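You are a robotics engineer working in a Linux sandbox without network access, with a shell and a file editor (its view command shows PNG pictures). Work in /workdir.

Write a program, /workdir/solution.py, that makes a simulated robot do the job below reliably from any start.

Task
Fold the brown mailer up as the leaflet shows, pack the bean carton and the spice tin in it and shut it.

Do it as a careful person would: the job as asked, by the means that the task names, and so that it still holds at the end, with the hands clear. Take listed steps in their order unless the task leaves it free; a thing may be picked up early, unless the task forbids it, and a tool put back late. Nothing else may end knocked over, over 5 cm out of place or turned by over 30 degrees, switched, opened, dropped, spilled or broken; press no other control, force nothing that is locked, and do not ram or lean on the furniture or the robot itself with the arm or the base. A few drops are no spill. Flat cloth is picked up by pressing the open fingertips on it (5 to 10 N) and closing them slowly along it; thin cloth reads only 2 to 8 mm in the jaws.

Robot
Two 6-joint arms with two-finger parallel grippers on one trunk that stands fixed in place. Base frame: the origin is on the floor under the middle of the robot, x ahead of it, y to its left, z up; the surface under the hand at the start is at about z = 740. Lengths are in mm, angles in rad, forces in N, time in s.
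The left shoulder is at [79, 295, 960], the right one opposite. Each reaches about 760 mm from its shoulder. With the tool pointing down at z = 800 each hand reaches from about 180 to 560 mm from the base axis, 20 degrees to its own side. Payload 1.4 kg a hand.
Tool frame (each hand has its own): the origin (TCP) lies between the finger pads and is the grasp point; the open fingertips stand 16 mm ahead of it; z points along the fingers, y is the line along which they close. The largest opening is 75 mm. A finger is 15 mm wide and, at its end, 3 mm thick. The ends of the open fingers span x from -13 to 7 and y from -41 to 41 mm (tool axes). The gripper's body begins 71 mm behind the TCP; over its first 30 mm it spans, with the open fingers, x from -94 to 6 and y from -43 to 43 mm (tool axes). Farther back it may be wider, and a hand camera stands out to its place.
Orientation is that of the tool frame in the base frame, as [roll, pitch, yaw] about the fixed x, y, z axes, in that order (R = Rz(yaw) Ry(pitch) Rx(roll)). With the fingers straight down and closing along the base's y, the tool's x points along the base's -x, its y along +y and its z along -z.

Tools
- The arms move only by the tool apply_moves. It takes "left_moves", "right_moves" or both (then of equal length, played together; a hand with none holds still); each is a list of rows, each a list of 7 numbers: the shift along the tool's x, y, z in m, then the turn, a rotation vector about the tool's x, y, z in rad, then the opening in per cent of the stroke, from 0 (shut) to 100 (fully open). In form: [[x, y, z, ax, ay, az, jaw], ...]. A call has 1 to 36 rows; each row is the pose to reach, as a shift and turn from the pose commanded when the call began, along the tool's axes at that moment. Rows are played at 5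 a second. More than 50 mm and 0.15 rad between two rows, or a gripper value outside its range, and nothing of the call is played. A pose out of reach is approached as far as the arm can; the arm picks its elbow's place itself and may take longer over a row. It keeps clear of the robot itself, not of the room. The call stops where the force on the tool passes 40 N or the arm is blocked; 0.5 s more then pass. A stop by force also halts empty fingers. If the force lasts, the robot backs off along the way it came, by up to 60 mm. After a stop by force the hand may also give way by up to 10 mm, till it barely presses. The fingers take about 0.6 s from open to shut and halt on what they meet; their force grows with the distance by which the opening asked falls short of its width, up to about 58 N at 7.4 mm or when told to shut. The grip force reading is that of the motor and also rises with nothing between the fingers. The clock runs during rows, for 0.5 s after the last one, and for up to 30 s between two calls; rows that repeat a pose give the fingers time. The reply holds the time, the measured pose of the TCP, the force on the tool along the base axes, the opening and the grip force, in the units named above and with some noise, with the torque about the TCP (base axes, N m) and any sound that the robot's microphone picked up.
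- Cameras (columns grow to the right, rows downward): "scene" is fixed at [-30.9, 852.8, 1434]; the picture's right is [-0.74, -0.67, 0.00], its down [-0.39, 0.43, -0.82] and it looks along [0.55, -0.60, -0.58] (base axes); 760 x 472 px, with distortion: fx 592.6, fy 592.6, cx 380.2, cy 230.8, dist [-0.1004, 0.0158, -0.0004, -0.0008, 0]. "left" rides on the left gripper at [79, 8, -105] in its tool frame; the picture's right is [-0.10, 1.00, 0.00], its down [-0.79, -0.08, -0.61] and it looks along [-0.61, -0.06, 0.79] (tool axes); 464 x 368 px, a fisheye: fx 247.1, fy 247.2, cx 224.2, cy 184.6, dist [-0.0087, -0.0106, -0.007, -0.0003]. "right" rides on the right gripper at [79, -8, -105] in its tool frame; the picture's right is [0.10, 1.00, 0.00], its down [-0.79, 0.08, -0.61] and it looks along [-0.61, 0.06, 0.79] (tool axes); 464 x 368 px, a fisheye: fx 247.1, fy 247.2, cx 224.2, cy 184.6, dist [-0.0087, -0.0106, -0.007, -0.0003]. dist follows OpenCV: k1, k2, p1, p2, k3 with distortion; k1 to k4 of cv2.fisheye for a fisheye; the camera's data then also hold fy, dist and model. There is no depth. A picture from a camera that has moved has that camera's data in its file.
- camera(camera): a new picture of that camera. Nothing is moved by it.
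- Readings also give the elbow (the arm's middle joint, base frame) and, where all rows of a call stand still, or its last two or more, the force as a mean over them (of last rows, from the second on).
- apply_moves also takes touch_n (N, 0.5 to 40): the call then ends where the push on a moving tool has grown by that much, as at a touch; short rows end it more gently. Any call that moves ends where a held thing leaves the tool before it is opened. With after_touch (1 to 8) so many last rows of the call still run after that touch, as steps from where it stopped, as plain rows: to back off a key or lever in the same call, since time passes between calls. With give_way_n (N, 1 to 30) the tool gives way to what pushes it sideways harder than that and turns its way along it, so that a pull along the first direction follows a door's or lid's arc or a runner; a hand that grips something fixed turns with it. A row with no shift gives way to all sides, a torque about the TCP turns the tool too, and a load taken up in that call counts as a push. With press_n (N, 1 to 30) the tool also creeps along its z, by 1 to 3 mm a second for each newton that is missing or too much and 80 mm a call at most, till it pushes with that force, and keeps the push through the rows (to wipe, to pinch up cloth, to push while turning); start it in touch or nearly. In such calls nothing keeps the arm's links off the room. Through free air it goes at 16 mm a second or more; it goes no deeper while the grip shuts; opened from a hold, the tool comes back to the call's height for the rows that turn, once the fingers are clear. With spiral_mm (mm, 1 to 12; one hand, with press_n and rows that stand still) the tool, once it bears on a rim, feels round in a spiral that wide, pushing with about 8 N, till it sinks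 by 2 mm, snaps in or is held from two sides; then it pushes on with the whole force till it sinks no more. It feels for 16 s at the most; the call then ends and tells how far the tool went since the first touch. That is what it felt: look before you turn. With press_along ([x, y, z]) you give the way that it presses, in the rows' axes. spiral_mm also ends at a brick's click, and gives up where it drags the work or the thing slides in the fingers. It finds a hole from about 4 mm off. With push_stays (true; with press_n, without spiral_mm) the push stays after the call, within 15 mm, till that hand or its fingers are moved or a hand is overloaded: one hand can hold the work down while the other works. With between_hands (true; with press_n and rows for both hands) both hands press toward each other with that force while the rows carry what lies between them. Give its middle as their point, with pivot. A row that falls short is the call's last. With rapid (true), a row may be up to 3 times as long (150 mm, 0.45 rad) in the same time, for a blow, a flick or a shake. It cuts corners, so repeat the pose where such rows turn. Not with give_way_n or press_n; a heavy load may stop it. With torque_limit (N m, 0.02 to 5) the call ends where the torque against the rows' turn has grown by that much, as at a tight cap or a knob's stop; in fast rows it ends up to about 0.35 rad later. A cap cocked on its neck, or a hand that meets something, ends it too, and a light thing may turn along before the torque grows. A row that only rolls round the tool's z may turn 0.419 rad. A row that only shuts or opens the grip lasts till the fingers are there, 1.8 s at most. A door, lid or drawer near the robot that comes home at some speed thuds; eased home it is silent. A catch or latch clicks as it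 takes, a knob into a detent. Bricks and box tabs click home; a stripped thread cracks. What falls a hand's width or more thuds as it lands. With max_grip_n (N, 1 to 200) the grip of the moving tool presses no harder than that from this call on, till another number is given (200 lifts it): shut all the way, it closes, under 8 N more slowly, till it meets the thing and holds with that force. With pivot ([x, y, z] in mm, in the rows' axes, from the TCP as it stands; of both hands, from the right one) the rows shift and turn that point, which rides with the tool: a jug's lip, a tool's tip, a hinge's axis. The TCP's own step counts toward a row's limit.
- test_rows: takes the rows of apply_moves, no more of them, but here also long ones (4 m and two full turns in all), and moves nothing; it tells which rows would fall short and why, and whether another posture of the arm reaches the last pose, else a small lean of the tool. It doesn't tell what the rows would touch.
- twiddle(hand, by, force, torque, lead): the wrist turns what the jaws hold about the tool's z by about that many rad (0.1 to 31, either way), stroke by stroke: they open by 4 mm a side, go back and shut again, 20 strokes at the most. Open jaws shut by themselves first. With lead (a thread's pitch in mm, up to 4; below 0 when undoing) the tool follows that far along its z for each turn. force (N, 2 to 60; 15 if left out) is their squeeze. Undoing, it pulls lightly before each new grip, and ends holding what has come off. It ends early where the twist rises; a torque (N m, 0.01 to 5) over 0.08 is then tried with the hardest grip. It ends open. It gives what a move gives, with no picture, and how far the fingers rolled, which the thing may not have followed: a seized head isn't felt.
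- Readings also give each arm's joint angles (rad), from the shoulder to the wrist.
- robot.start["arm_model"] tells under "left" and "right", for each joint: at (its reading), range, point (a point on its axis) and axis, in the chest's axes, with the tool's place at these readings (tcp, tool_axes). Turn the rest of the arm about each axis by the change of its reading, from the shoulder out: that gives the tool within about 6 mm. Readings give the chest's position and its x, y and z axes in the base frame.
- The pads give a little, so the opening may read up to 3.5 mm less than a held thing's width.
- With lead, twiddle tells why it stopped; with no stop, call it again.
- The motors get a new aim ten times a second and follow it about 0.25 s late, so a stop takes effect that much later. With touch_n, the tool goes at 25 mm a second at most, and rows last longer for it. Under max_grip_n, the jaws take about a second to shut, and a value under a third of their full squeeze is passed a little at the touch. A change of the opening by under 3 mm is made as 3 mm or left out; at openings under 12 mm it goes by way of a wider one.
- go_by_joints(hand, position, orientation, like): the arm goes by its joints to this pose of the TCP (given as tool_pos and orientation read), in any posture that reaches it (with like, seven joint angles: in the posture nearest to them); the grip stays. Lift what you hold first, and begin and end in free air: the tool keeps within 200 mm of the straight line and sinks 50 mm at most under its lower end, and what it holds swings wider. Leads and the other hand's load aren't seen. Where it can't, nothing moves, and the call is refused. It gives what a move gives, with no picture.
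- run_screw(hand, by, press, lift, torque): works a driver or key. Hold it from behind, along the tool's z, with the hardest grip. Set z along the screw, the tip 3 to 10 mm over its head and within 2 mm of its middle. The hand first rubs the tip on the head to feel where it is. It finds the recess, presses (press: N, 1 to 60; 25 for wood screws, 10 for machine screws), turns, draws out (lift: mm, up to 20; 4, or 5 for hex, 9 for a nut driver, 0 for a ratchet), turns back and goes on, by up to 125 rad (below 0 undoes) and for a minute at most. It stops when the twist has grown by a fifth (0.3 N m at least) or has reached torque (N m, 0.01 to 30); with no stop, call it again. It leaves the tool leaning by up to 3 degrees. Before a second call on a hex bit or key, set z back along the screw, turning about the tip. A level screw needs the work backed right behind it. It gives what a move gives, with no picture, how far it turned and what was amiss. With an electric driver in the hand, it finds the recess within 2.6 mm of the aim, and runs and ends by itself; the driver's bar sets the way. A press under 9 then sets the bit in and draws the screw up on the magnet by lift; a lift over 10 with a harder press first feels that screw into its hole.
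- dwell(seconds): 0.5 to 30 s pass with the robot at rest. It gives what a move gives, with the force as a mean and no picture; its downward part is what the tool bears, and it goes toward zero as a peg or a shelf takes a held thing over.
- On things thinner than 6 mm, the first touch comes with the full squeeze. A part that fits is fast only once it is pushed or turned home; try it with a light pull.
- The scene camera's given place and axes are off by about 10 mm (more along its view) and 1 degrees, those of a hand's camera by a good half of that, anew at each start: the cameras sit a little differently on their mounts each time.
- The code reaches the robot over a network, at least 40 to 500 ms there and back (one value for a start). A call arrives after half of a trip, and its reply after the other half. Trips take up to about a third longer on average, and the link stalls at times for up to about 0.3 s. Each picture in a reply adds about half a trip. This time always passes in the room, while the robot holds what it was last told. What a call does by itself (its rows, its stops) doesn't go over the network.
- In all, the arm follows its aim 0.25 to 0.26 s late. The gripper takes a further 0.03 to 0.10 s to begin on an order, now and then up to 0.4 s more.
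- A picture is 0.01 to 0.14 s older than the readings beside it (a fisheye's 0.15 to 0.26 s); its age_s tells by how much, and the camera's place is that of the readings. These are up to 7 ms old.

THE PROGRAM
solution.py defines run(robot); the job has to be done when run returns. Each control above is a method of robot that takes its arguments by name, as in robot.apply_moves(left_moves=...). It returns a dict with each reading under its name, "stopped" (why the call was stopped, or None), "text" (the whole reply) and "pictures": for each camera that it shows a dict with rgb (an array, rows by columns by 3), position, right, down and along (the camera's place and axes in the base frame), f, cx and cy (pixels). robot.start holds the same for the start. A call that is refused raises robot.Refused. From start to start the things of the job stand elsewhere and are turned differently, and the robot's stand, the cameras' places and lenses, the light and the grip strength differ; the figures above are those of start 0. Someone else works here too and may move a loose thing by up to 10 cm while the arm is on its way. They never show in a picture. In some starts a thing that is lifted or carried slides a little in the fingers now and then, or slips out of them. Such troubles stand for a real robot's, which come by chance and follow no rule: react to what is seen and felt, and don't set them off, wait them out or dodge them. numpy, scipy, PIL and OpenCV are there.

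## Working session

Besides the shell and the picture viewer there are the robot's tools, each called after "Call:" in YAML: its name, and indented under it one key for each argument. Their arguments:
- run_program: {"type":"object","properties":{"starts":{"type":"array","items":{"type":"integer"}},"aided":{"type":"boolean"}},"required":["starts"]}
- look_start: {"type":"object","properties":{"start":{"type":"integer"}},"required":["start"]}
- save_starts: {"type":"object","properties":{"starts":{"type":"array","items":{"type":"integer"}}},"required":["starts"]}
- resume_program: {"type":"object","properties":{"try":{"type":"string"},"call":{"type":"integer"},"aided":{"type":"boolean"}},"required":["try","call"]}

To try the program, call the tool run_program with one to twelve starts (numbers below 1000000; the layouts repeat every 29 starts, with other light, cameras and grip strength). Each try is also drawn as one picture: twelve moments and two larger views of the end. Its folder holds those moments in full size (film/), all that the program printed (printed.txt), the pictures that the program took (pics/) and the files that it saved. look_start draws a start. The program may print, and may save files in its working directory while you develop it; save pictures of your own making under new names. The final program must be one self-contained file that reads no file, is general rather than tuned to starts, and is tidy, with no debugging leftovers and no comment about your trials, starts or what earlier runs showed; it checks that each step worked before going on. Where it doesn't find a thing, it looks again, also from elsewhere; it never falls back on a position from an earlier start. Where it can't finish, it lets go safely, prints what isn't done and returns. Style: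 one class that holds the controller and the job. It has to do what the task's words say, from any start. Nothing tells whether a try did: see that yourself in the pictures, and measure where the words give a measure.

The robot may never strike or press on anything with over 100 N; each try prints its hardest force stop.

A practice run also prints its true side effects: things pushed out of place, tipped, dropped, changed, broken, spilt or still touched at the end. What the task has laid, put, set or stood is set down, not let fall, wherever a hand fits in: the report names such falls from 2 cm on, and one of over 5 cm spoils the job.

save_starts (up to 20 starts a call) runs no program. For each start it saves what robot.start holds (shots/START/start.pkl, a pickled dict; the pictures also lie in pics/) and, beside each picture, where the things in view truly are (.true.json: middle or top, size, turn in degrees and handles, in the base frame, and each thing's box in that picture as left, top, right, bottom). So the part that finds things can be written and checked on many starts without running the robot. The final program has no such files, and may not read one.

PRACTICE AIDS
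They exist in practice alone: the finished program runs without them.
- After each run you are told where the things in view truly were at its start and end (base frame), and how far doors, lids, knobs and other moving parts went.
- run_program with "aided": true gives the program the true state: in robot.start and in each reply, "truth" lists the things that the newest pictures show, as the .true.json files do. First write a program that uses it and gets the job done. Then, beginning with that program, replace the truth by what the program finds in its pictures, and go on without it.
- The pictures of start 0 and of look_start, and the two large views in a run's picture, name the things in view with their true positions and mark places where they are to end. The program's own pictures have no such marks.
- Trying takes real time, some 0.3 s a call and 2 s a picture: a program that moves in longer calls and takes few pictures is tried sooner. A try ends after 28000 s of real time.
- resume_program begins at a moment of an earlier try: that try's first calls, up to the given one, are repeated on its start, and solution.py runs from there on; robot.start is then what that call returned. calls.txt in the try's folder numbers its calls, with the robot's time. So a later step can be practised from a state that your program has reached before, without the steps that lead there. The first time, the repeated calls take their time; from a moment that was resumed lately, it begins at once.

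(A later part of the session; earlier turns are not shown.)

```bash
cd /workdir; cat src/30_motion.py; cat dev/harness.py
```

```text
class Packer:
    """The controller and the job."""

    def __init__(self, robot):
        self.robot = robot
        self.reply = robot.start
        self.arms = {hand: self.new_arm(hand) for hand in HANDS}
        self.box = np.eye(4)
        self.folds = dict.fromkeys(HINGES, 0.0)
        self.places = {}
        self.table = self.room = self.edge = None
        self.clicks = 0
        self.pinned = None
        self.assign('right')

    # ---- Arms

    def new_arm(self, hand):
        model, chest = self.reply['arm_model'][hand], vec(*self.reply['chest position'])
        read, picture = self.read_pose(hand), self.reply['pictures'][hand]
        arm = SimpleNamespace(
            zero=np.array(model['at'])[JOINTS], limits=np.array(model['range'])[JOINTS],
            points=np.array(model['point'])[JOINTS] + chest,
            axes=np.array([unit(model['axis'][joint]) for joint in JOINTS]),
            tool=pose(orthonormal(np.transpose(model['tool_axes'])), model['tcp'] + chest),
            mount=inv(read) @ camera_pose(picture), grey=np.zeros(3),
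            lens=vec(picture['f'], picture['cx'], picture['cy'], *picture['dist']),
            bias=np.zeros(6), offset=np.zeros(3), shift=np.zeros(3), drift=np.zeros(6), told=read)
        arm.q = arm.pull = self.read_joints(hand)
        arm.way = Way(read[:3, :3], apply(read, TIP), np.zeros(3), STROKE)
        return arm

    def read_pose(self, hand):
        axes = Rotation.from_euler('xyz', self.reply[hand + '_orientation']).as_matrix()
        return pose(axes, self.reply[hand + '_tool_pos'])

    def read_joints(self, hand):
        return np.array(self.reply[hand + '_joint angles'])[JOINTS]

    def read_force(self, hand):
        return np.array(self.reply.get(hand + '_mean force', self.reply[hand + '_wrist_force']))

    def read_gap(self, hand):
        return self.reply[hand + '_finger_gap']

    def tool_pose(self, hand):
        """Where the tool truly is, as far as is known."""
        arm = self.arms[hand]
        return pose(origin=arm.shift) @ forward(arm, self.read_joints(hand) + arm.bias)[0]

    def call(self, control, **arguments):
        self.reply = getattr(self.robot, control)(**arguments)
        self.clicks += self.reply['text'].count('click')
        return self.reply

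    def picture(self, camera):
        return self.robot.camera(camera=camera)['pictures'][camera]

    def reaches(self, hand, way, margin=.2):
        """Whether the hand gets to the way well within its joints' ranges and off the trunk."""
        arm = self.arms[hand]
        if ((WRIST[:, :3] - TIP) @ way.axes[0] + way.tip[0] - WRIST[:, 3]).min() < TRUNK:
            return False
        q = inverse(arm, shifted(way, 12 * unit(way.tip - arm.points[1])))
        return q is not None and np.abs(arm.limits.T - q).min() > margin

    def command(self, arm, way):
        """The pose to ask of the soft joints so that the tips get to the way with its force."""
        q = inverse(arm, way, arm.q)
        if q is None:
            raise Snag('a pose is out of reach')
        wrench = np.r_[way.force, np.cross(way.axes @ TIP, way.force)]
        pull = q + forward(arm, q)[1].T @ wrench / 1000 / STIFFNESS
        arm.drift = np.clip(arm.drift + (pull - arm.pull) / (.4 * FRICTION), -1, 1)
        arm.q, arm.pull, arm.way = q, pull, way
        return forward(arm, pull - arm.bias + SAG + FRICTION * arm.drift)[0]

    def settle(self, hand):
        """Take the place where the hand has got to as its aim."""
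        arm = self.arms[hand]
        arm.q = arm.pull = self.read_joints(hand) + arm.bias
        frame = forward(arm, arm.q)[0]
        arm.way = Way(frame[:3, :3], apply(frame, TIP), np.zeros(3), arm.way.gap)

    def legs(self, ways):
        """Per leg of the ways, each moving hand's aim; a pin answers the working hand's push."""
        last = {hand: self.arms[hand].way for hand in HANDS}
        for index in range(max(map(len, ways.values()))):
            leg = {}
            for hand, path in ways.items():
                way = path[min(index, len(path) - 1)]
                leg[hand] = way._replace(tip=way.tip - self.arms[hand].shift,
                                         gap=last[hand].gap if way.gap is None else way.gap)
            if self.pinned and self.helper not in ways:
                answer = leg[self.worker].force * [-.6, -.6, 0] - self.pinned * UP
                leg[self.helper] = last[self.helper]._replace(force=answer)
            last.update(leg)
            yield leg

    def play(self, ways, step=30, hold=0, **options):
        """Move the hands through their ways together, by at most step a row."""
        rows = []
        for leg in self.legs(ways):
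            starts = {hand: self.arms[hand].way for hand in leg}
            count = max(max(norm(b.tip - a.tip) / step, norm(unspin(a.axes.T @ b.axes)) / .13,
                            norm(b.force - a.force) / 5, .5)
                        for a, b in zip(starts.values(), leg.values()))
            for share in np.linspace(0, 1, int(np.ceil(count - .01)) + 1)[1:]:
                row = {}
                for hand in leg:
                    way = blend(starts[hand], leg[hand], share)
                    row[hand] = self.command(self.arms[hand], way), way.gap
                rows += self.bridge(rows[-1] if rows else None, row)
        rows += rows[-1:] * hold
        while rows:
            rows = self.bridge(None, rows[0]) + rows[1:]
            rows = rows[self.send(rows[:36], options):]

    def bridge(self, before, row):
        """The row, after as many rows as the controller needs between it and the one before."""
        starts = {hand: before[hand][0] if before else self.arms[hand].told for hand in row}
        steps = {hand: untwist(inv(starts[hand]) @ row[hand][0]) for hand in row}
        count = 1 + int(max(max(norm(s[:3]) / 48, norm(s[3:]) / .145) for s in steps.values()))
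        return [{hand: (starts[hand] @ twist(steps[hand] * index / count), row[hand][1])
                 for hand in row} for index in range(1, count + 1)]

    def send(self, rows, options):
        """Play rows of poses and gaps; gives how many were played."""
        moves = {}
        for hand in rows[0]:
            back = inv(self.arms[hand].told)
            moves[hand + '_moves'] = [
                (untwist(back @ row[hand][0]) / [1000, 1000, 1000, 1, 1, 1]).tolist()
                + [float(np.clip(100 * row[hand][1] / STROKE, 0, 100))] for row in rows]
            self.arms[hand].told = rows[-1][hand][0]
        reply = self.call('apply_moves', **moves, **options)
        if not reply['stopped'] and 'out of reach' not in reply['text']:
            return len(rows)
        for hand in HANDS:
            self.arms[hand].told = self.read_pose(hand)
        slipped = re.search(r'row (\d+).*held thing left', reply['text'])
        if slipped:
            return max(1, int(slipped[1]))
        for hand in HANDS:
            self.settle(hand)
        self.pinned = None
        raise Snag(reply['stopped'] or 'a pose is out of reach')

    def jump(self, hand, way):
        """Go to a way in free air by the joints."""
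        arm = self.arms[hand]
        way = way._replace(tip=way.tip - arm.shift, gap=arm.way.gap)
        q = inverse(arm, way)
        if q is None:
            raise Snag('a pose is out of reach')
        arm.q = q
        told = self.command(arm, way)
        self.call('go_by_joints', hand=hand, position=told[:3, 3].tolist(),
                  orientation=Rotation.from_matrix(told[:3, :3]).as_euler('xyz').tolist(),
                  like=np.insert(q, 2, 0).tolist())
        arm.told = told

    # ---- Moves in the mailer's frame

    def assign(self, worker, side=1):
        """Name the working hand; with side -1 all ways are mirrored to the mailer's left."""
        self.worker, self.helper = worker, HANDS[worker == 'left']
        self.mirror = vec(side, 1, 1)

    def way(self, axes, tip, force=(0, 0, 0), gap=None):
        frame = self.box[:3, :3] * self.mirror
        return Way(frame @ axes * self.mirror[[1, 0, 2]], apply(self.box, tip * self.mirror),
                   frame @ force, gap)

    def work(self, *ways, **options):
        self.play({self.worker: ways}, **options)

    def help(self, *ways, **options):
        self.play({self.helper: ways}, **options)

    def tip(self, hand):
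        return apply(inv(self.box) @ self.tool_pose(hand), TIP) * self.mirror

    def land(self, hand, way):
        """Lower the fingertips onto the surface on which the way lies, and learn their height."""
        self.play({hand: [way._replace(tip=way.tip + 7 * UP)]})
        for depth in range(-3, 16, 2):
            self.play({hand: [way._replace(tip=way.tip - depth * UP)]}, step=3, hold=1)
            height = apply(self.tool_pose(hand), TIP)[2] - way.tip[2]
            push = self.read_force(hand)[2]
            if push > 9 or (push > 4.5 and height + depth > 2.5):
                self.arms[hand].shift = self.arms[hand].shift - (height + .07 * push) * UP
                return
        raise Snag('the fingers have met no surface')

    def bear_down(self, hand, way, push):
        """Press the fingertips on a surface; gives the force to ask for that push."""
        arm = self.arms[hand]
        self.land(hand, way)
        self.settle(hand)
        anchor = arm.way._replace(tip=arm.way.tip + arm.shift)
        self.play({hand: [anchor._replace(force=-.6 * push * UP)]}, hold=1)
        asked = push * np.clip(.6 * push / max(self.read_force(hand)[2], 1), .5, 1.5)
        self.play({hand: [anchor._replace(force=-asked * UP)]}, hold=1)
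        return asked

    def pin(self, axes, x, y, push=20):
        """Hold the mailer's floor down with the helping hand while the other one works."""
        self.help(self.way(axes, (x, y, 22), gap=0))
        self.pinned = self.bear_down(self.helper, self.way(axes, (x, y, 3)), push)

    def let_up(self, hand, height=25):
        arm = self.arms[hand]
        eased = arm.way._replace(tip=arm.way.tip + arm.shift, force=np.zeros(3))
        self.play({hand: [eased, eased._replace(tip=eased.tip + height * UP)]})

    def unpin(self, height=25):
        self.pinned = None
        self.let_up(self.helper, height)
import sys,os,glob,pickle,inspect,copy
sys.path.insert(0,'/workdir/dev')
SRC=''.join(open(f).read()+('' if f.endswith(('30_motion.py',)) or int(os.path.basename(f)[:2])>=30 else '\n\n') for f in sorted(glob.glob('/workdir/src/[0-9]*.py')))
open('sol.py','w').write(SRC)
exec(compile(SRC,'sol.py','exec'))
np.set_printoptions(precision=1,suppress=True,linewidth=160)
import lib,cal,box as BX
np.set_printoptions(precision=0,suppress=True,linewidth=160)
NAMES={'front wall':'front','back wall':'back','lid':'lid','tuck flap':'tuck'}
for s_,S_ in (('right',1),('left',-1)):
    for a_,c_ in (('front ear',)*2,('back ear',)*2,('lid wing','wing'),('outer wall','outer'),('wall top','ridge'),('inner wall','inner')): NAMES[s_+' '+a_]=(c_,S_)
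SHORT={k:(k if isinstance(k,str) else {'front ear':'fear','back ear':'bear','ridge':'top'}.get(k[0],k[0])+'RL'[k[1]<0]) for k in HINGES}
def tfolds(truth): return {NAMES[n]:t['now'] for n,t in truth.items() if n in NAMES}
def tbox(truth): t=truth['brown mailer']; return flat_pose(*t['centre'][:2],t['yaw'])
class Dev(Packer):
    aided=True; verbose=False; clear=True
    def __init__(s,robot):
        Packer.__init__(s,robot); s.n=0; s.truth={}; s.boot(); s.note(robot.start)
    def boot(s): s.states={}; s.shots=[]; s.trace=open('trace.txt','w'); s.warned=set()
    def note(s,r):
        for t in r.get('truth',[]) or []: s.truth[t['name'].replace('brown mailer ','')]=t
    def snap(s):
        d={k:v for k,v in s.__dict__.items() if k not in('robot','states','shots','trace','warned','table','room','rec')}; d['reply']={k:v for k,v in s.reply.items() if k!='pictures'}
        s.states[s.n]=pickle.dumps(d)
    def save(s): s.snap(); s.states['maps']=(s.table,s.room); pickle.dump(s.states,open('states.pkl','wb')); pickle.dump(s.shots,open('shots.pkl','wb')); s.trace.flush()
    def out(s,*a,show=False):
        print(*a,file=s.trace)
        if show or s.verbose: print(*a)
    def call(s,control,**kw):
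        s.n+=1; r=Packer.call(s,control,**kw); s.note(r)
        extra=[l[:130] for l in r['text'].split('\n') if l and not l.startswith(('t:','left_','right_','chest','left joints','right joints','stops so far','left picture','right picture','picture'))]
        if extra and control!='camera': s.out('  [%d]'%s.n,extra)
        return r
    def where(s):
        for f in inspect.stack(0)[2:]:
            if f.function not in('play','work','help','jump','land','bear_down','let_up'): return '%s:%d'%(f.function,f.lineno)
    def status(s,tag='',hands=None,show=False):
        o='[%d] %s'%(s.n,tag)
        for h in ([s.worker] if hands is None else hands): o+=' %s(%.0f %.0f %.1f) F(%.0f %.0f %.0f)'%(h[0],*s.tip(h),*(s.box[:3,:3].T@s.read_force(h)*s.mirror))+(' g%.1f/%.0f'%(s.read_gap(h),s.reply[h+'_grip_force']) if s.read_gap(h)>1 else '')
        if 'brown mailer' in s.truth:
            m=s.truth['brown mailer']; b=' | %d %d %d %d%s '%(*m['centre'],m['yaw'],' tilt %s'%m['tilt'] if m['tilt'] else ''); o+=b if show or b!=getattr(s,'lastb',0) else ' | '; s.lastb=b
            f=tfolds(s.truth); old=getattr(s,'shown',{}); o+=' '.join('%s=%.0f'%(SHORT[k],a) for k,a in f.items() if abs(a-old.get(k,0))>(1.5 if not show else -1) and (not show or abs(a)>1))
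            s.shown={k:a if abs(a-old.get(k,0))>1.5 else old.get(k,0) for k,a in f.items()}
        s.out(o,show=show)
    def check(s):
        if not(s.clear and 'brown mailer' in s.truth): return
        ang={SHORT[k]:a for k,a in tfolds(s.truth).items()}; M=tbox(s.truth)
        for h in HANDS:
            for m in BX.check(h,inv(M)@s.tool_pose(h),s.read_gap(h)/.75,ang,M,lim=5,q0=s.read_joints(h)).split(' | '):
                if m and not m.startswith(('tip','fing')) and (h,m) not in s.warned: s.warned.add((h,m)); s.out('     !',h,m)
        g=BX.gap(s.tool_pose('left'),s.tool_pose('right'))
        if -500<g<8: s.out('     ! GAP',g)
    def command(s,arm,way):
        r=Packer.command(s,arm,way); s.rec.append((HANDS[arm is s.arms['right']],arm.q.copy(),way.gap,arm.shift)); return r
    def pathcheck(s,f0,qs,M):
        import coll
        f1=tfolds(s.truth) if s.aided else s.folds; worst={}
        ang={SHORT[k]:a for k,a in f0.items()}; moving={SHORT[k] for k in f0 if abs(f0[k]-f1.get(k,0))>6}
        for n,(p,*_) in BX.PAN.items():
            if p in moving: moving.add(n)
        for i,(h,q,gap,sh) in enumerate(s.rec):
            qs[h]=q; G=inv(M)@pose(origin=sh)@forward(s.arms[h],q)[0]
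            g=coll.gapq(qs['left'],qs['right'])
            if g<12 and g<worst.get('GAP',(99,))[0]: worst['GAP']=(g,apply(G,TIP))
            for m in BX.check(h,G,gap/.75,ang,M,lim=4,q0=q).split(' | '):
                if not m or m.startswith(('tip','fing','UNR')) or m.split()[0].split('-')[-1] in moving: continue
                k,v=m.rsplit(' ',1); k=h[0]+' '+k
                if float(v)<worst.get(k,(999,))[0]: worst[k]=(float(v),apply(G,TIP))
        worst={k:v for k,v in worst.items() if (k,round(v[0])) not in getattr(s,'said',())}; s.said=getattr(s,'said',set())|{(k,round(v[0])) for k,v in worst.items()}
        if worst: s.out('     !',' '.join('%s %.0f@%s'%(k,v,str(p.round()).replace('. ',' ').replace('  ',' ')) for k,(v,p) in worst.items()))
    def play(s,ways,**kw):
        s.snap(); s.rec=[]; f0=dict(tfolds(s.truth) if s.aided else s.folds); qs={h:s.arms[h].q for h in HANDS}
        M=tbox(s.truth) if s.aided else s.box
        try: Packer.play(s,ways,**kw)
        finally:
            if inspect.stack(0)[1].function!='land':
                s.status(s.where(),list(ways))
                if s.clear: s.pathcheck(f0,qs,M)
            s.rec=[]
    def jump(s,h,w): s.snap(); s.rec=[]; Packer.jump(s,h,w)
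    def land(s,h,w): Packer.land(s,h,w); s.out('   land',h,'%.1f'%s.arms[h].shift[2],s.read_force(h))
    def picture(s,c):
        s.snap(); s.n+=1; r=s.robot.camera(camera=c); s.note(r); p=r['pictures'][c]
        s.shots.append(dict(n=s.n,cam=c,pic=p,truth=copy.deepcopy(s.truth),state=s.states[s.n-1])); return p
    pic=picture
    def tpark(s,name,h,to):
        t=s.truth[name]; c=vec(*t['centre'][:2],743); rad=np.degrees(np.arctan2(c[1]-(300 if h=='left' else -300),c[0]-60))
        R=aim((t['yaw']-rad+90)%180-90+rad,15); W=lambda p,z,g=None: Way(R,vec(p[0],p[1],z),np.zeros(3),g)
        s.jump(h,W(c,800)); s.play({h:[W(c,790,75),W(c,745)]},hold=2); s.play({h:[W(c,745,0)]},hold=3,max_grip_n=12)
        s.play({h:[W(c,790),W(to,790),W(to,750)]},hold=1); s.play({h:[W(to,744)]},step=4,hold=1); s.play({h:[W(to,744,75)]},hold=2,max_grip_n=200); s.play({h:[W(to,830)]})
    def away(s,h): s.jump(h,Way(aim(20 if h=='right' else -20,0),vec(320,300 if h=='left' else -300,880),np.zeros(3),None))
    def peek(s):
        s.box=s.toff@tbox(s.truth); s.folds.update(tfolds(s.truth))
    def calibrate(s,views):
        r=Packer.calibrate(s,views)
        if s.aided: s.toff=s.box@inv(tbox(s.truth))
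        return r
    def track(s,views,hinges):
        s.shots[-1]['track']=(len(views),hinges)
        s.peek(); s.status('track',[])
    def do(s,a=0,b=99):
        for i,(name,step) in list(enumerate(s.steps()))[a:b]:
            s.snap(); s.out('== %d %s [%d]'%(i,name,s.n)); s.stage=i; s.marks=getattr(s,'marks',[])+['%d:%d'%(i,s.n)]; step()
def resume(robot,run,n):
    st=pickle.load(open(glob.glob('/workdir/runs/%s*/states.pkl'%run)[0],'rb')); s=Dev.__new__(Dev); s.__dict__.update(pickle.loads(st[n])); s.robot=robot; s.boot(); s.table,s.room=st['maps']; s.rec=[]; return s
def guard(s,f):
    try: f(s)
    except Snag as e: s.out('SNAG',e,show=True); import traceback; print([(x.name,x.lineno) for x in traceback.extract_tb(e.__traceback__)][3:])
    except Exception as e:
        import traceback; print('CRASH',repr(e)[:200],[(x.name,x.lineno) for x in traceback.extract_tb(e.__traceback__)][2:])
    finally: s.status('end',[],show=True); print(*getattr(s,'marks',[])); s.save()

class Dry(Dev):
    """No robot: moves are only checked."""
    aided=False
    def call(s,c,**k): s.n+=1; return dict(stopped=None,text='')
    def snap(s): pass
    def status(s,tag='',*a,**k): s.tag=tag
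    def out(s,*a,**k): print(s.tag,*a)
    def tool_pose(s,h): a=s.arms[h]; return pose(origin=a.shift)@forward(a,a.q)[0]
    def read_force(s,h): return np.zeros(3)
    def settle(s,h): pass
    def land(s,h,w): s.play({h:[w]})
    def bear_down(s,h,w,p): s.play({h:[w]}); return p
def dry(run,n,box=None,**folds):
    st=pickle.load(open(glob.glob('/workdir/runs/%s*/states.pkl'%run)[0],'rb')); s=Dry.__new__(Dry); s.__dict__.update(pickle.loads(st[n])); s.tag=''
    s.folds.update(tfolds(s.truth)); s.box=tbox(s.truth) if box is None else flat_pose(*box)
    for k in HINGES:
        if SHORT[k] in folds: s.folds[k]=folds[SHORT[k]]
    return s
def clearance(s,h,way,skip=('base',),parts_skip=('tip',),**ang):
    """min distance hand-panels, (value,what); None if out of reach"""
    import coll
    q=inverse(s.arms[h],way)
    if q is None: return (-99,'unreach'),None
    a={SHORT[k]:v for k,v in s.folds.items()}; a.update(ang); G=inv(s.box)@forward(s.arms[h],q)[0]; C=coll.centres(h,q)
    parts={k:(apply(G,P),r) for k,(P,r) in BX.handpts((way.gap or 0)/.75).items() if k not in parts_skip}; parts['wrist']=(apply(inv(s.box),C[6:13]),coll.SP[6:13,4]-3)
    o=[((BX.pdist(apply(inv(F),P),BX.PAN[n][3])-r).min(),k+'-'+n) for n,F in BX.panels(a).items() if n not in skip for k,(P,r) in parts.items()]
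    o+=[((C[7:,0]-coll.SP[7:,4]).min()-165,'trunk'),(np.degrees(np.abs(s.arms[h].limits.T-q).min())-5,'limit')]
    o+=[((parts[k][0][:,2]-parts[k][1]).min(),k+'-table') for k in ('body','cam','wrist')]
    v=min(o); return (round(v[0]),v[1]),q
```

```bash
cd /workdir; cat src/50_job.py src/70_steps.py
```

```text
    # ---- Moving the blank

    def slide(self, goal, push=7):
        """Push the blank toward the goal between two fingertips that stand in opposite notches."""
        frames, tracks, leans = self.plan_slide(self.route(self.box, goal, MAILER.points))
        ways = {}
        for hand, track, axes in zip(HANDS, tracks, leans):
            self.jump(hand, Way(axes, track[0] + 60 * UP, np.zeros(3), None))
            self.play({hand: [Way(axes, track[0] + 20 * UP, np.zeros(3), 0)]})
            if track[0, 0] > self.edge + 3:
                self.land(hand, Way(axes, track[0], np.zeros(3), 0))
            else:
                self.play({hand: [Way(axes, track[0], np.zeros(3), 0)]}, step=6)
            ways[hand] = [Way(axes, tip, push * (.7 * step / max(norm(step), 2) - UP), 0)
                          for tip, step in zip(track[1:], np.diff(track, axis=0))]
        for first in [0, *range(1, len(frames), 3)]:
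            self.play({hand: ways[hand][first:first + (3 if first else 1)] for hand in HANDS})
            for hand in HANDS:
                x, _, z = apply(self.tool_pose(hand), TIP)
                self.arms[hand].shift = self.arms[hand].shift - (z - TABLE + .4) * (x > self.edge) * UP
        self.box = frames[-1]
        for hand in HANDS:
            self.let_up(hand, 60)

    def leaning(self, hand, track):
        """Tool axes, leaning in from the hand's side, with which it can follow the track."""
        for tilt in (10, 20, 30):
            for azimuth in (55, 35, 75, 15, 95):
                axes = aim(azimuth if hand == 'right' else -azimuth, tilt)
                if all(self.reaches(hand, Way(axes, tip, 0, 0)) for tip in
                       (track[0] + 60 * UP, track[-1] + 60 * UP, track[-1], *track[::3])):
                    return axes

    # ---- Folding

    def pry(self, axes, edge, inward, hinge, push, lift, upto, follow=0):
        """Raise a panel that lies flat by the friction of a fingertip pushed against its edge."""
        edge, inward, hinge = vec(*edge, 0), vec(*inward, 0), vec(*hinge, 0)
        before = edge - 10 * inward
        self.work(self.way(axes, before + 25 * UP, gap=0))
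        self.land(self.worker, self.way(axes, before))
        self.work(self.way(axes, before + 1.5 * UP), self.way(axes, edge + 3 * inward + UP),
                  step=5, hold=1)
        self.work(*[self.way(axes, edge + 3 * inward - UP, share * push * inward - 3 * UP)
                    for share in (0, 0, .33, .67, 1)], hold=1)
        ways = []
        for angle in range(0, upto + 1, 2):
            swing = hinged(hinge, np.cross(UP, inward), angle)
            point = apply(swing, edge + .5 * UP)
            force = swing[:3, :3] @ (push * inward + lift * min(1, angle / 18) * UP)
            turned = spin(follow * unspin(swing[:3, :3])) @ axes
            ways.append(self.way(turned, point + 3 * inward, force))
        self.work(*ways)
        held = (self.tip(self.worker) - point) @ inward < 20
        self.work(self.way(turned, point - 8 * inward + 5 * UP),
                  self.way(turned, before + (point[2] + 5) * UP), step=20)
        return held

    def on_wall(self, end, angle, reach=56, depth=4.5, force=1):
        """A way with the fingertips at the outer face of the back (end 1) or the front wall."""
        c, s = cos_sin(angle)
        outward, inward = vec(0, end * c, s), vec(0, -end * s, c)
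        tip = vec(22 * (end < 0), end * 61.7, 1.5) + reach * outward - depth * inward
        if end > 0:
            axes = across(np.interp(angle, [70, 150], [57, 20]), np.interp(angle, [65, 110], [28, 12]))
        else:
            axes = across(np.interp(angle, [20, 90, 145], [0, -35, -48]), 15)
        return self.way(axes, np.maximum(tip, (-np.inf, -np.inf, 1)), force * 370 / reach * inward)

    def wall_angle(self, end):
        """The angle of a wall, as told by the fingertips that press on it."""
        _, y, z = self.tip(self.worker) - vec(0, end * 61.7, 1.5)
        return np.degrees(np.arctan2(z, end * y) - np.arcsin(4 / np.hypot(y, z)))

    def press_wall(self, end, angle, target):
        """Press a wall on from this angle till it is at the target, then let it spring back."""
        for _ in range(8):
            short = target - self.wall_angle(end)
            if short < 1.5 or norm(self.read_force(self.worker)) > 24:
                break
            angles = angle + np.linspace(0, min(7, short + 1), 4)[1:]
            self.work(*[self.on_wall(end, a) for a in angles], hold=1)
            angle = angles[-1]
        self.folds[WALLS[end]] = min(86, .647 * (self.wall_angle(end) - 18))
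        self.work(*[self.on_wall(end, a, force=np.interp(a, [.6 * target, target], [0, .8]))
                    for a in np.arange(self.wall_angle(end), .55 * target, -10)],
                  self.on_wall(end, 70, 70, 25, 0))

    def crease_wall(self, end, target):
        rest = self.folds[WALLS[end]]
        self.work(self.on_wall(end, min(70, rest), 56, 20, 0),
                  *[self.on_wall(end, a, force=np.interp(a, [rest, 125], [0, 1]))
                    for a in np.linspace(rest, target - 12, 12)], hold=1)
        self.press_wall(end, target - 12, target)

    def raise_back(self):
        axes = across(57, 28)
        self.work(self.way(axes, (0, 335, 60)))
        self.land(self.worker, self.way(axes, (0, 330, 0)))
        self.work(self.way(axes, (0, 330, 2)), self.way(axes, (0, 265, 2)), step=12, hold=1)
        lift = [self.on_wall(1, a, 200 + .4 * a, np.interp(a, [0, 30, 55], [14, 10, 3]),
                             np.interp(a, [5, 25], [0, 1])) for a in range(4, 65, 4)]
        reach_in = [self.on_wall(1, a, reach, force=0)
                    for a, reach in ((62, 170), (50, 130), (30, 90), (18, 56))]
        sweep = [self.on_wall(1, a, force=np.interp(a, [30, 60], [0, 1])) for a in range(24, 127, 6)]
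        self.work(*lift, *reach_in, *sweep, hold=1)
        self.press_wall(1, 126, 136)

    def raise_front(self):
        def under(angle):
            c, s = cos_sin(angle)
            tip = vec(22, -67.8 - 67.4 * c - 1.5 * s, max(.5, 67.4 * s - 1.5 * c - 11.5))
            force = (np.interp(angle, [10, 28], [0, 5.6]) * vec(0, s, c)
                     + np.interp(angle, [40, 80], [9, 0]) * vec(0, c, -s))
            axes = across(np.interp(angle, [20, 90], [0, -35]), 15)
            return blend(self.way(axes, tip, force, 0), self.on_wall(-1, angle)._replace(gap=0),
                         np.interp(angle, [85, 110], [0, 1]))

        start = self.folds['front']
        self.work(shifted(under(start), self.box[:3, :3] @ (0, -10, 1))._replace(force=np.zeros(3)), step=8)
        self.work(*[under(a) for a in [start, *np.arange(start, 116, 6)]], hold=1)
        self.press_wall(-1, 112, 105)

    def carry(self, goal):
        """Slide the half-folded mailer to the goal by its front wall."""
        c, s = cos_sin(self.folds['front'])
        grip, axes = vec(25, -61.6 - 42 * c, 42 * s), across(0, 15)
        self.work(self.way(axes, grip + 70 * UP, gap=36), self.way(axes, grip), hold=1)
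        self.work(self.way(axes, grip, gap=0), hold=3, max_grip_n=20)
        self.settle(self.worker)
        arm = self.arms[self.worker]
        held = inv(self.box) @ pose(arm.way.axes, arm.way.tip + arm.shift + 3 * UP)
        points = placed(MAILER, list(panel_frames(self.folds).values()))
        poses = [frame @ held for frame in self.route(self.box, goal, points)]
        ways = [Way(frame[:3, :3], frame[:3, 3], np.zeros(3), 0) for frame in poses]
        self.work(*ways, hold=2)
        self.box = goal
        self.work(ways[-1]._replace(tip=ways[-1].tip - 3 * UP, gap=36), hold=3, max_grip_n=200)
        self.let_up(self.worker, 70)

    def fold_ear(self, end, target):
        """Sweep the front (end -1) or the back ear in and past square, low over the floor."""
        axes = aim(135, 47) @ rz(106) if end > 0 else aim(160, 52) @ rz(76)

        def behind(angle):
            c, s = cos_sin(angle)
            return self.way(axes, (100 + 44 * c + 5 * s, end * (64 - 44 * s + 6 * c), 17))

        self.work(self.way(axes, (205, end * 100, 70), gap=0), self.way(axes, (185, end * 100, 17)),
                  self.way(axes, (140, end * 100, 17)))
        self.work(*[behind(a) for a in [*range(-20, target, 20), target]], step=12, hold=1)
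        self.work(behind(110), self.way(axes, (130, end * 10, 25)), self.way(axes, (205, end * 10, 70)))

    def roll_side(self):
        """Raise a side wall, roll its inner wall over the ears and press the tabs home."""
        def finger(x, z, lean, force=(0, 0, 0), gap=0):
            return self.way(along(lean, 25), vec(x, -8, z) + ry(lean) @ (gap / 2, 0, 0), force, gap)

        def on_outer(angle):
            c, s = cos_sin(angle)
            reach, depth = np.interp(angle, [30, 70], [118, 110]), np.interp(angle, [20, 45], [12, 3])
            return finger(103.3 + reach * c + depth * s, max(3, 1.5 + reach * s - depth * c), 58,
                          2.2 * vec(-s, 0, c), np.interp(angle, [45, 90], [0, 58]))

        def on_inner(angle):
            c, s = cos_sin(angle)
            x, z = 103.3 - 42 * s + 3 * c, 69.5 + 42 * c + 3 * s
            return finger(x, z, min(58, np.degrees(np.arctan2(z - 55, 111 - x))),
                          np.interp(angle, [70, 110], [5, 3]) * vec(-c * (c > 0), 0, -s),
                          min(58, np.hypot(z - 55, 111 - x)))

        self.work(finger(262, 30, 30), finger(262, 6, 58), finger(222, 4, 58))
        self.work(*[on_outer(a) for a in range(10, 91, 10)], step=15)
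        self.work(*[on_inner(a) for a in range(10, 71, 15)], step=12)
        self.work(*[on_inner(a) for a in range(80, 111, 10)], step=12)
        self.work(finger(68, 40, 0, -3 * UP, 43), finger(76, 24, 0, -3 * UP, 36), step=8, hold=1)
        self.work(finger(76, 24, 0, gap=36)._replace(gap=0), hold=4, max_grip_n=25)
        axes, clicks = along(0, 46), self.clicks
        self.work(self.way(along(0, 25), (100, -8, 24)), hold=2)
        self.work(self.way(along(0, 25), (100, -8, 24), gap=15), hold=2, max_grip_n=200)
        self.work(self.way(axes, (100, 28, 24)), step=8)
        self.work(self.way(axes, (100, 28, 24), gap=10), hold=5)
        for z in (18, 13, 9, 5, 2, -1, -4):
            self.work(self.way(axes, (100, 28, z)), step=2, hold=1)
            if self.clicks >= clicks + 2 or self.read_force(self.worker)[2] > 33:
                break
        self.work(self.way(axes, (100, 28, 20)), self.way(axes, (100, 28, 20), gap=36), hold=2)
        self.work(self.way(along(0, 25), (100, -8, 110)))

    # ---- The steps of the leaflet

    def own(self, name):
        """The panel of that name on the side at which the work is."""
        return name, int(self.mirror[0])

    def off(self, goal):
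        """How far the mailer is from the goal, counting a degree as 3 mm."""
        return max(norm(goal[:3, 3] - self.box[:3, 3]), 3 * abs(wrap(yaw_of(goal) - yaw_of(self.box))))

    def lay_out(self):
        """Turn the blank so that its lid points to one hand and its front wall to the other."""
        self.choose_places()
        self.clear_way()
        for _ in range(6):
            self.inspect()
            if self.off(self.station) < 22:
                return
            self.slide(self.station)
        raise Snag('the blank does not slide into place')

    def fold_back_wall(self):
        self.assign(HANDS[self.side > 0], self.side)
        self.jump(self.worker, self.way(across(0), (0, 320, 70)))
        self.jump(self.helper, self.way(across(-55), (0, -50, 70)))
        self.pin(across(-55), 0, -36, 22)
        for _ in range(4):
            self.pry(across(0), (0, 310.5), (0, -1), (0, 61.7), 7, 1.6, 38, .7)
            self.glance(vec(0, 260, 10), vec(150, 60, 170), 'back', 'lid', 'tuck')
            if self.height('tuck') > 12:
                break
        self.raise_back()
        self.crease_wall(1, 143)
        self.work(self.way(across(50), (0, 150, 70)), self.way(across(30, 20), (0, 200, 130)))
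        self.unpin(20)
        self.help(self.way(across(-55), (0, -170, 50)))
        self.inspect('back', 'lid', 'tuck')

    def fold_front_wall(self):
        self.assign(HANDS[self.side < 0], self.side)
        axes = across(0, 40)
        self.jump(self.worker, self.way(across(-12, 15), (22, -220, 90)))
        self.help(self.way(across(10, 35), (25, 170, 285)), self.way(axes, (25, -15, 285)),
                  self.way(axes, (20, -15, 60)), self.way(axes, (20, -5, 25), gap=0))
        self.pin(axes, 20, -5, 24)
        for _ in range(6):
            self.pry(across(-12, 15), (22, -129), (0, 1), (0, -61.6), 15, 5.5, 30)
            self.glance(vec(22, -115, 0), vec(40, -170, 130), 'front')
            if self.folds['front'] > 5:
                break
        self.work(self.way(across(0, 15), (22, -150, 30)))
        self.raise_front()
        self.unpin(15)
        self.pin(across(-3, 40), 20, 26, 20)
        self.crease_wall(-1, 142)
        self.unpin(20)
        self.work(self.way(across(-35, 15), (22, -170, 90)))
        self.jump(self.worker, self.way(across(0, 15), (10, -320, 200)))
        self.help(self.way(axes, (20, -12, 30)), self.way(axes, (20, -12, 85)),
                  self.way(across(0, 15), (25, -60, 120)))
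        self.glance(vec(0, -30, 30), vec(60, -270, 220), 'front')
        self.jump(self.worker, self.way(across(0, 15), (10, -320, 200)))
        self.assign(self.helper, self.side)
        self.carry(self.bench)
        self.work(self.way(across(0, 15), (120, -70, 140)))
        self.inspect('front', 'back', 'lid')

    def take_side(self, side):
        """Put the working hand over a side wall and hold the floor down with the other one."""
        self.assign(HANDS[side > 0], side)
        axes = along(-10, 27)
        self.jump(self.worker, self.way(along(45, 10), (230, 0, 120)))
        self.jump(self.helper, self.way(axes, (-150, -40, 140)))
        self.help(self.way(axes, (-42, -25, 110), gap=0))
        self.pin(axes, -42, -8, 20)

    def leave_side(self):
        axes = along(-10, 27)
        self.unpin(20)
        self.help(self.way(axes, (-42, -25, 110)), self.way(axes, (-150, -40, 140)))

    def fold_ears(self, side):
        self.take_side(side)
        for end, name in ((1, 'back ear'), (-1, 'front ear')):
            self.fold_ear(end, 155)
            self.folds[name, side] = 84
        self.leave_side()
        self.inspect(('back ear', side), ('front ear', side))

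    def fold_side_wall(self, side):
        self.take_side(side)
        names = [(name, side) for name in ('outer', 'ridge', 'inner')]
        for _ in range(4):
            self.pry(along(0, 25), (242, -8), (-1, 0), (103.3, 0), 7, 1.8, 40)
            self.track([self.view(self.worker)], names)
            if self.height(('inner', side)) > 7:
                break
        self.roll_side()
        self.folds.update(dict.fromkeys(names, 90), front=89, back=89)
        self.work(self.way(along(0, 25), (230, -8, 130)))
        self.leave_side()
        self.inspect(*names)

    def centre(self):
        """Bring the open box to where both hands have the most room round its lid."""
        self.assign('right')
        for _ in range(2):
            if self.off(BENCH) > 18:
                self.jump('right', self.way(across(0, 15), (60, -70, 140)))
                self.carry(BENCH)
                self.inspect()

    def pack(self, item):
        side = 1 if item.hand == 'right' else -1
        if self.choose_grip(item, [item.tilt]) is None:
            around = grown(covered([self.box], [PANELS['floor'][3]]), 110)
            self.park(item, np.minimum(depth_in(around == 0) - depth_in(around), self.table + 10))
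        grip = self.pick(item, [item.tilt])
        self.assign(item.hand)
        self.work(shifted(self.holding(item, self.places[item], grip), 70 * UP)._replace(gap=0))
        axes = rz(item.berth[2]) @ rx(item.lean) @ aim(0, item.tilt)
        self.jump(item.hand, self.way(axes, (side * 200, -50, 140)))
        self.view(item.hand)
        self.stow(item)
        self.work(self.way(axes, (side * 220, -50, 140)))
        self.inspect()

    def fold_flaps(self):
        self.assign('left', -1)
        self.clamp_lid()
        self.jump(self.worker, self.way(rx(105) @ in_plane(45), (230, 40, 200)))
        self.fold_flap(WING, 160)
        self.work(self.pinching(CLAMP, 158), step=8)
        self.work(self.pinching(CLAMP, 170)._replace(gap=0), hold=4, max_grip_n=45)
        self.let_go()
        self.assign('right')
        self.pinned = .1
        self.fold_flap(WING, 162)
        self.leave_flap(WING)
        self.work(self.way(rx(105) @ in_plane(45), (150, 70, 220)))
        self.fold_flap(TUCK, 140)
        self.leave_flap(TUCK)
        self.work(self.way(rx(105) @ in_plane(45), (200, 0, 250)))
        self.pinned = None
        self.assign('left', -1)
        self.leave_flap(WING)
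        self.work(self.way(rx(105) @ in_plane(45), (230, 20, 200)))
        self.folds.update({'tuck': 78, ('wing', 1): 100, ('wing', -1): 100})
        self.inspect('lid', 'tuck', ('wing', 1), ('wing', -1))
        self.spread_wings(89)
        self.inspect('lid', 'tuck', ('wing', 1), ('wing', -1))

    def shut(self):
        self.stand_by('left')
        self.assign('right')
        self.jump('right', self.way(rx(102) @ in_plane(45), (100, 30, 240)))
        self.shut_lid()
        self.folds.update(lid=88, tuck=90)
        self.inspect('lid')

    def steps(self):
        return [('look round', self.survey), ('lay the blank out', self.lay_out),
                ('raise the back wall', self.fold_back_wall), ('raise the front wall', self.fold_front_wall),
                ('fold the right ears in', partial(self.fold_ears, 1)),
                ('fold the left ears in', partial(self.fold_ears, -1)),
                ('roll the left wall', partial(self.fold_side_wall, -1)),
                ('roll the right wall', partial(self.fold_side_wall, 1)),
                ('set the box straight', self.centre),
                *[(f'pack the {item.name}', partial(self.pack, item)) for item in ITEMS],
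                ('fold the flaps of the lid', self.fold_flaps), ('shut the lid', self.shut)]
```

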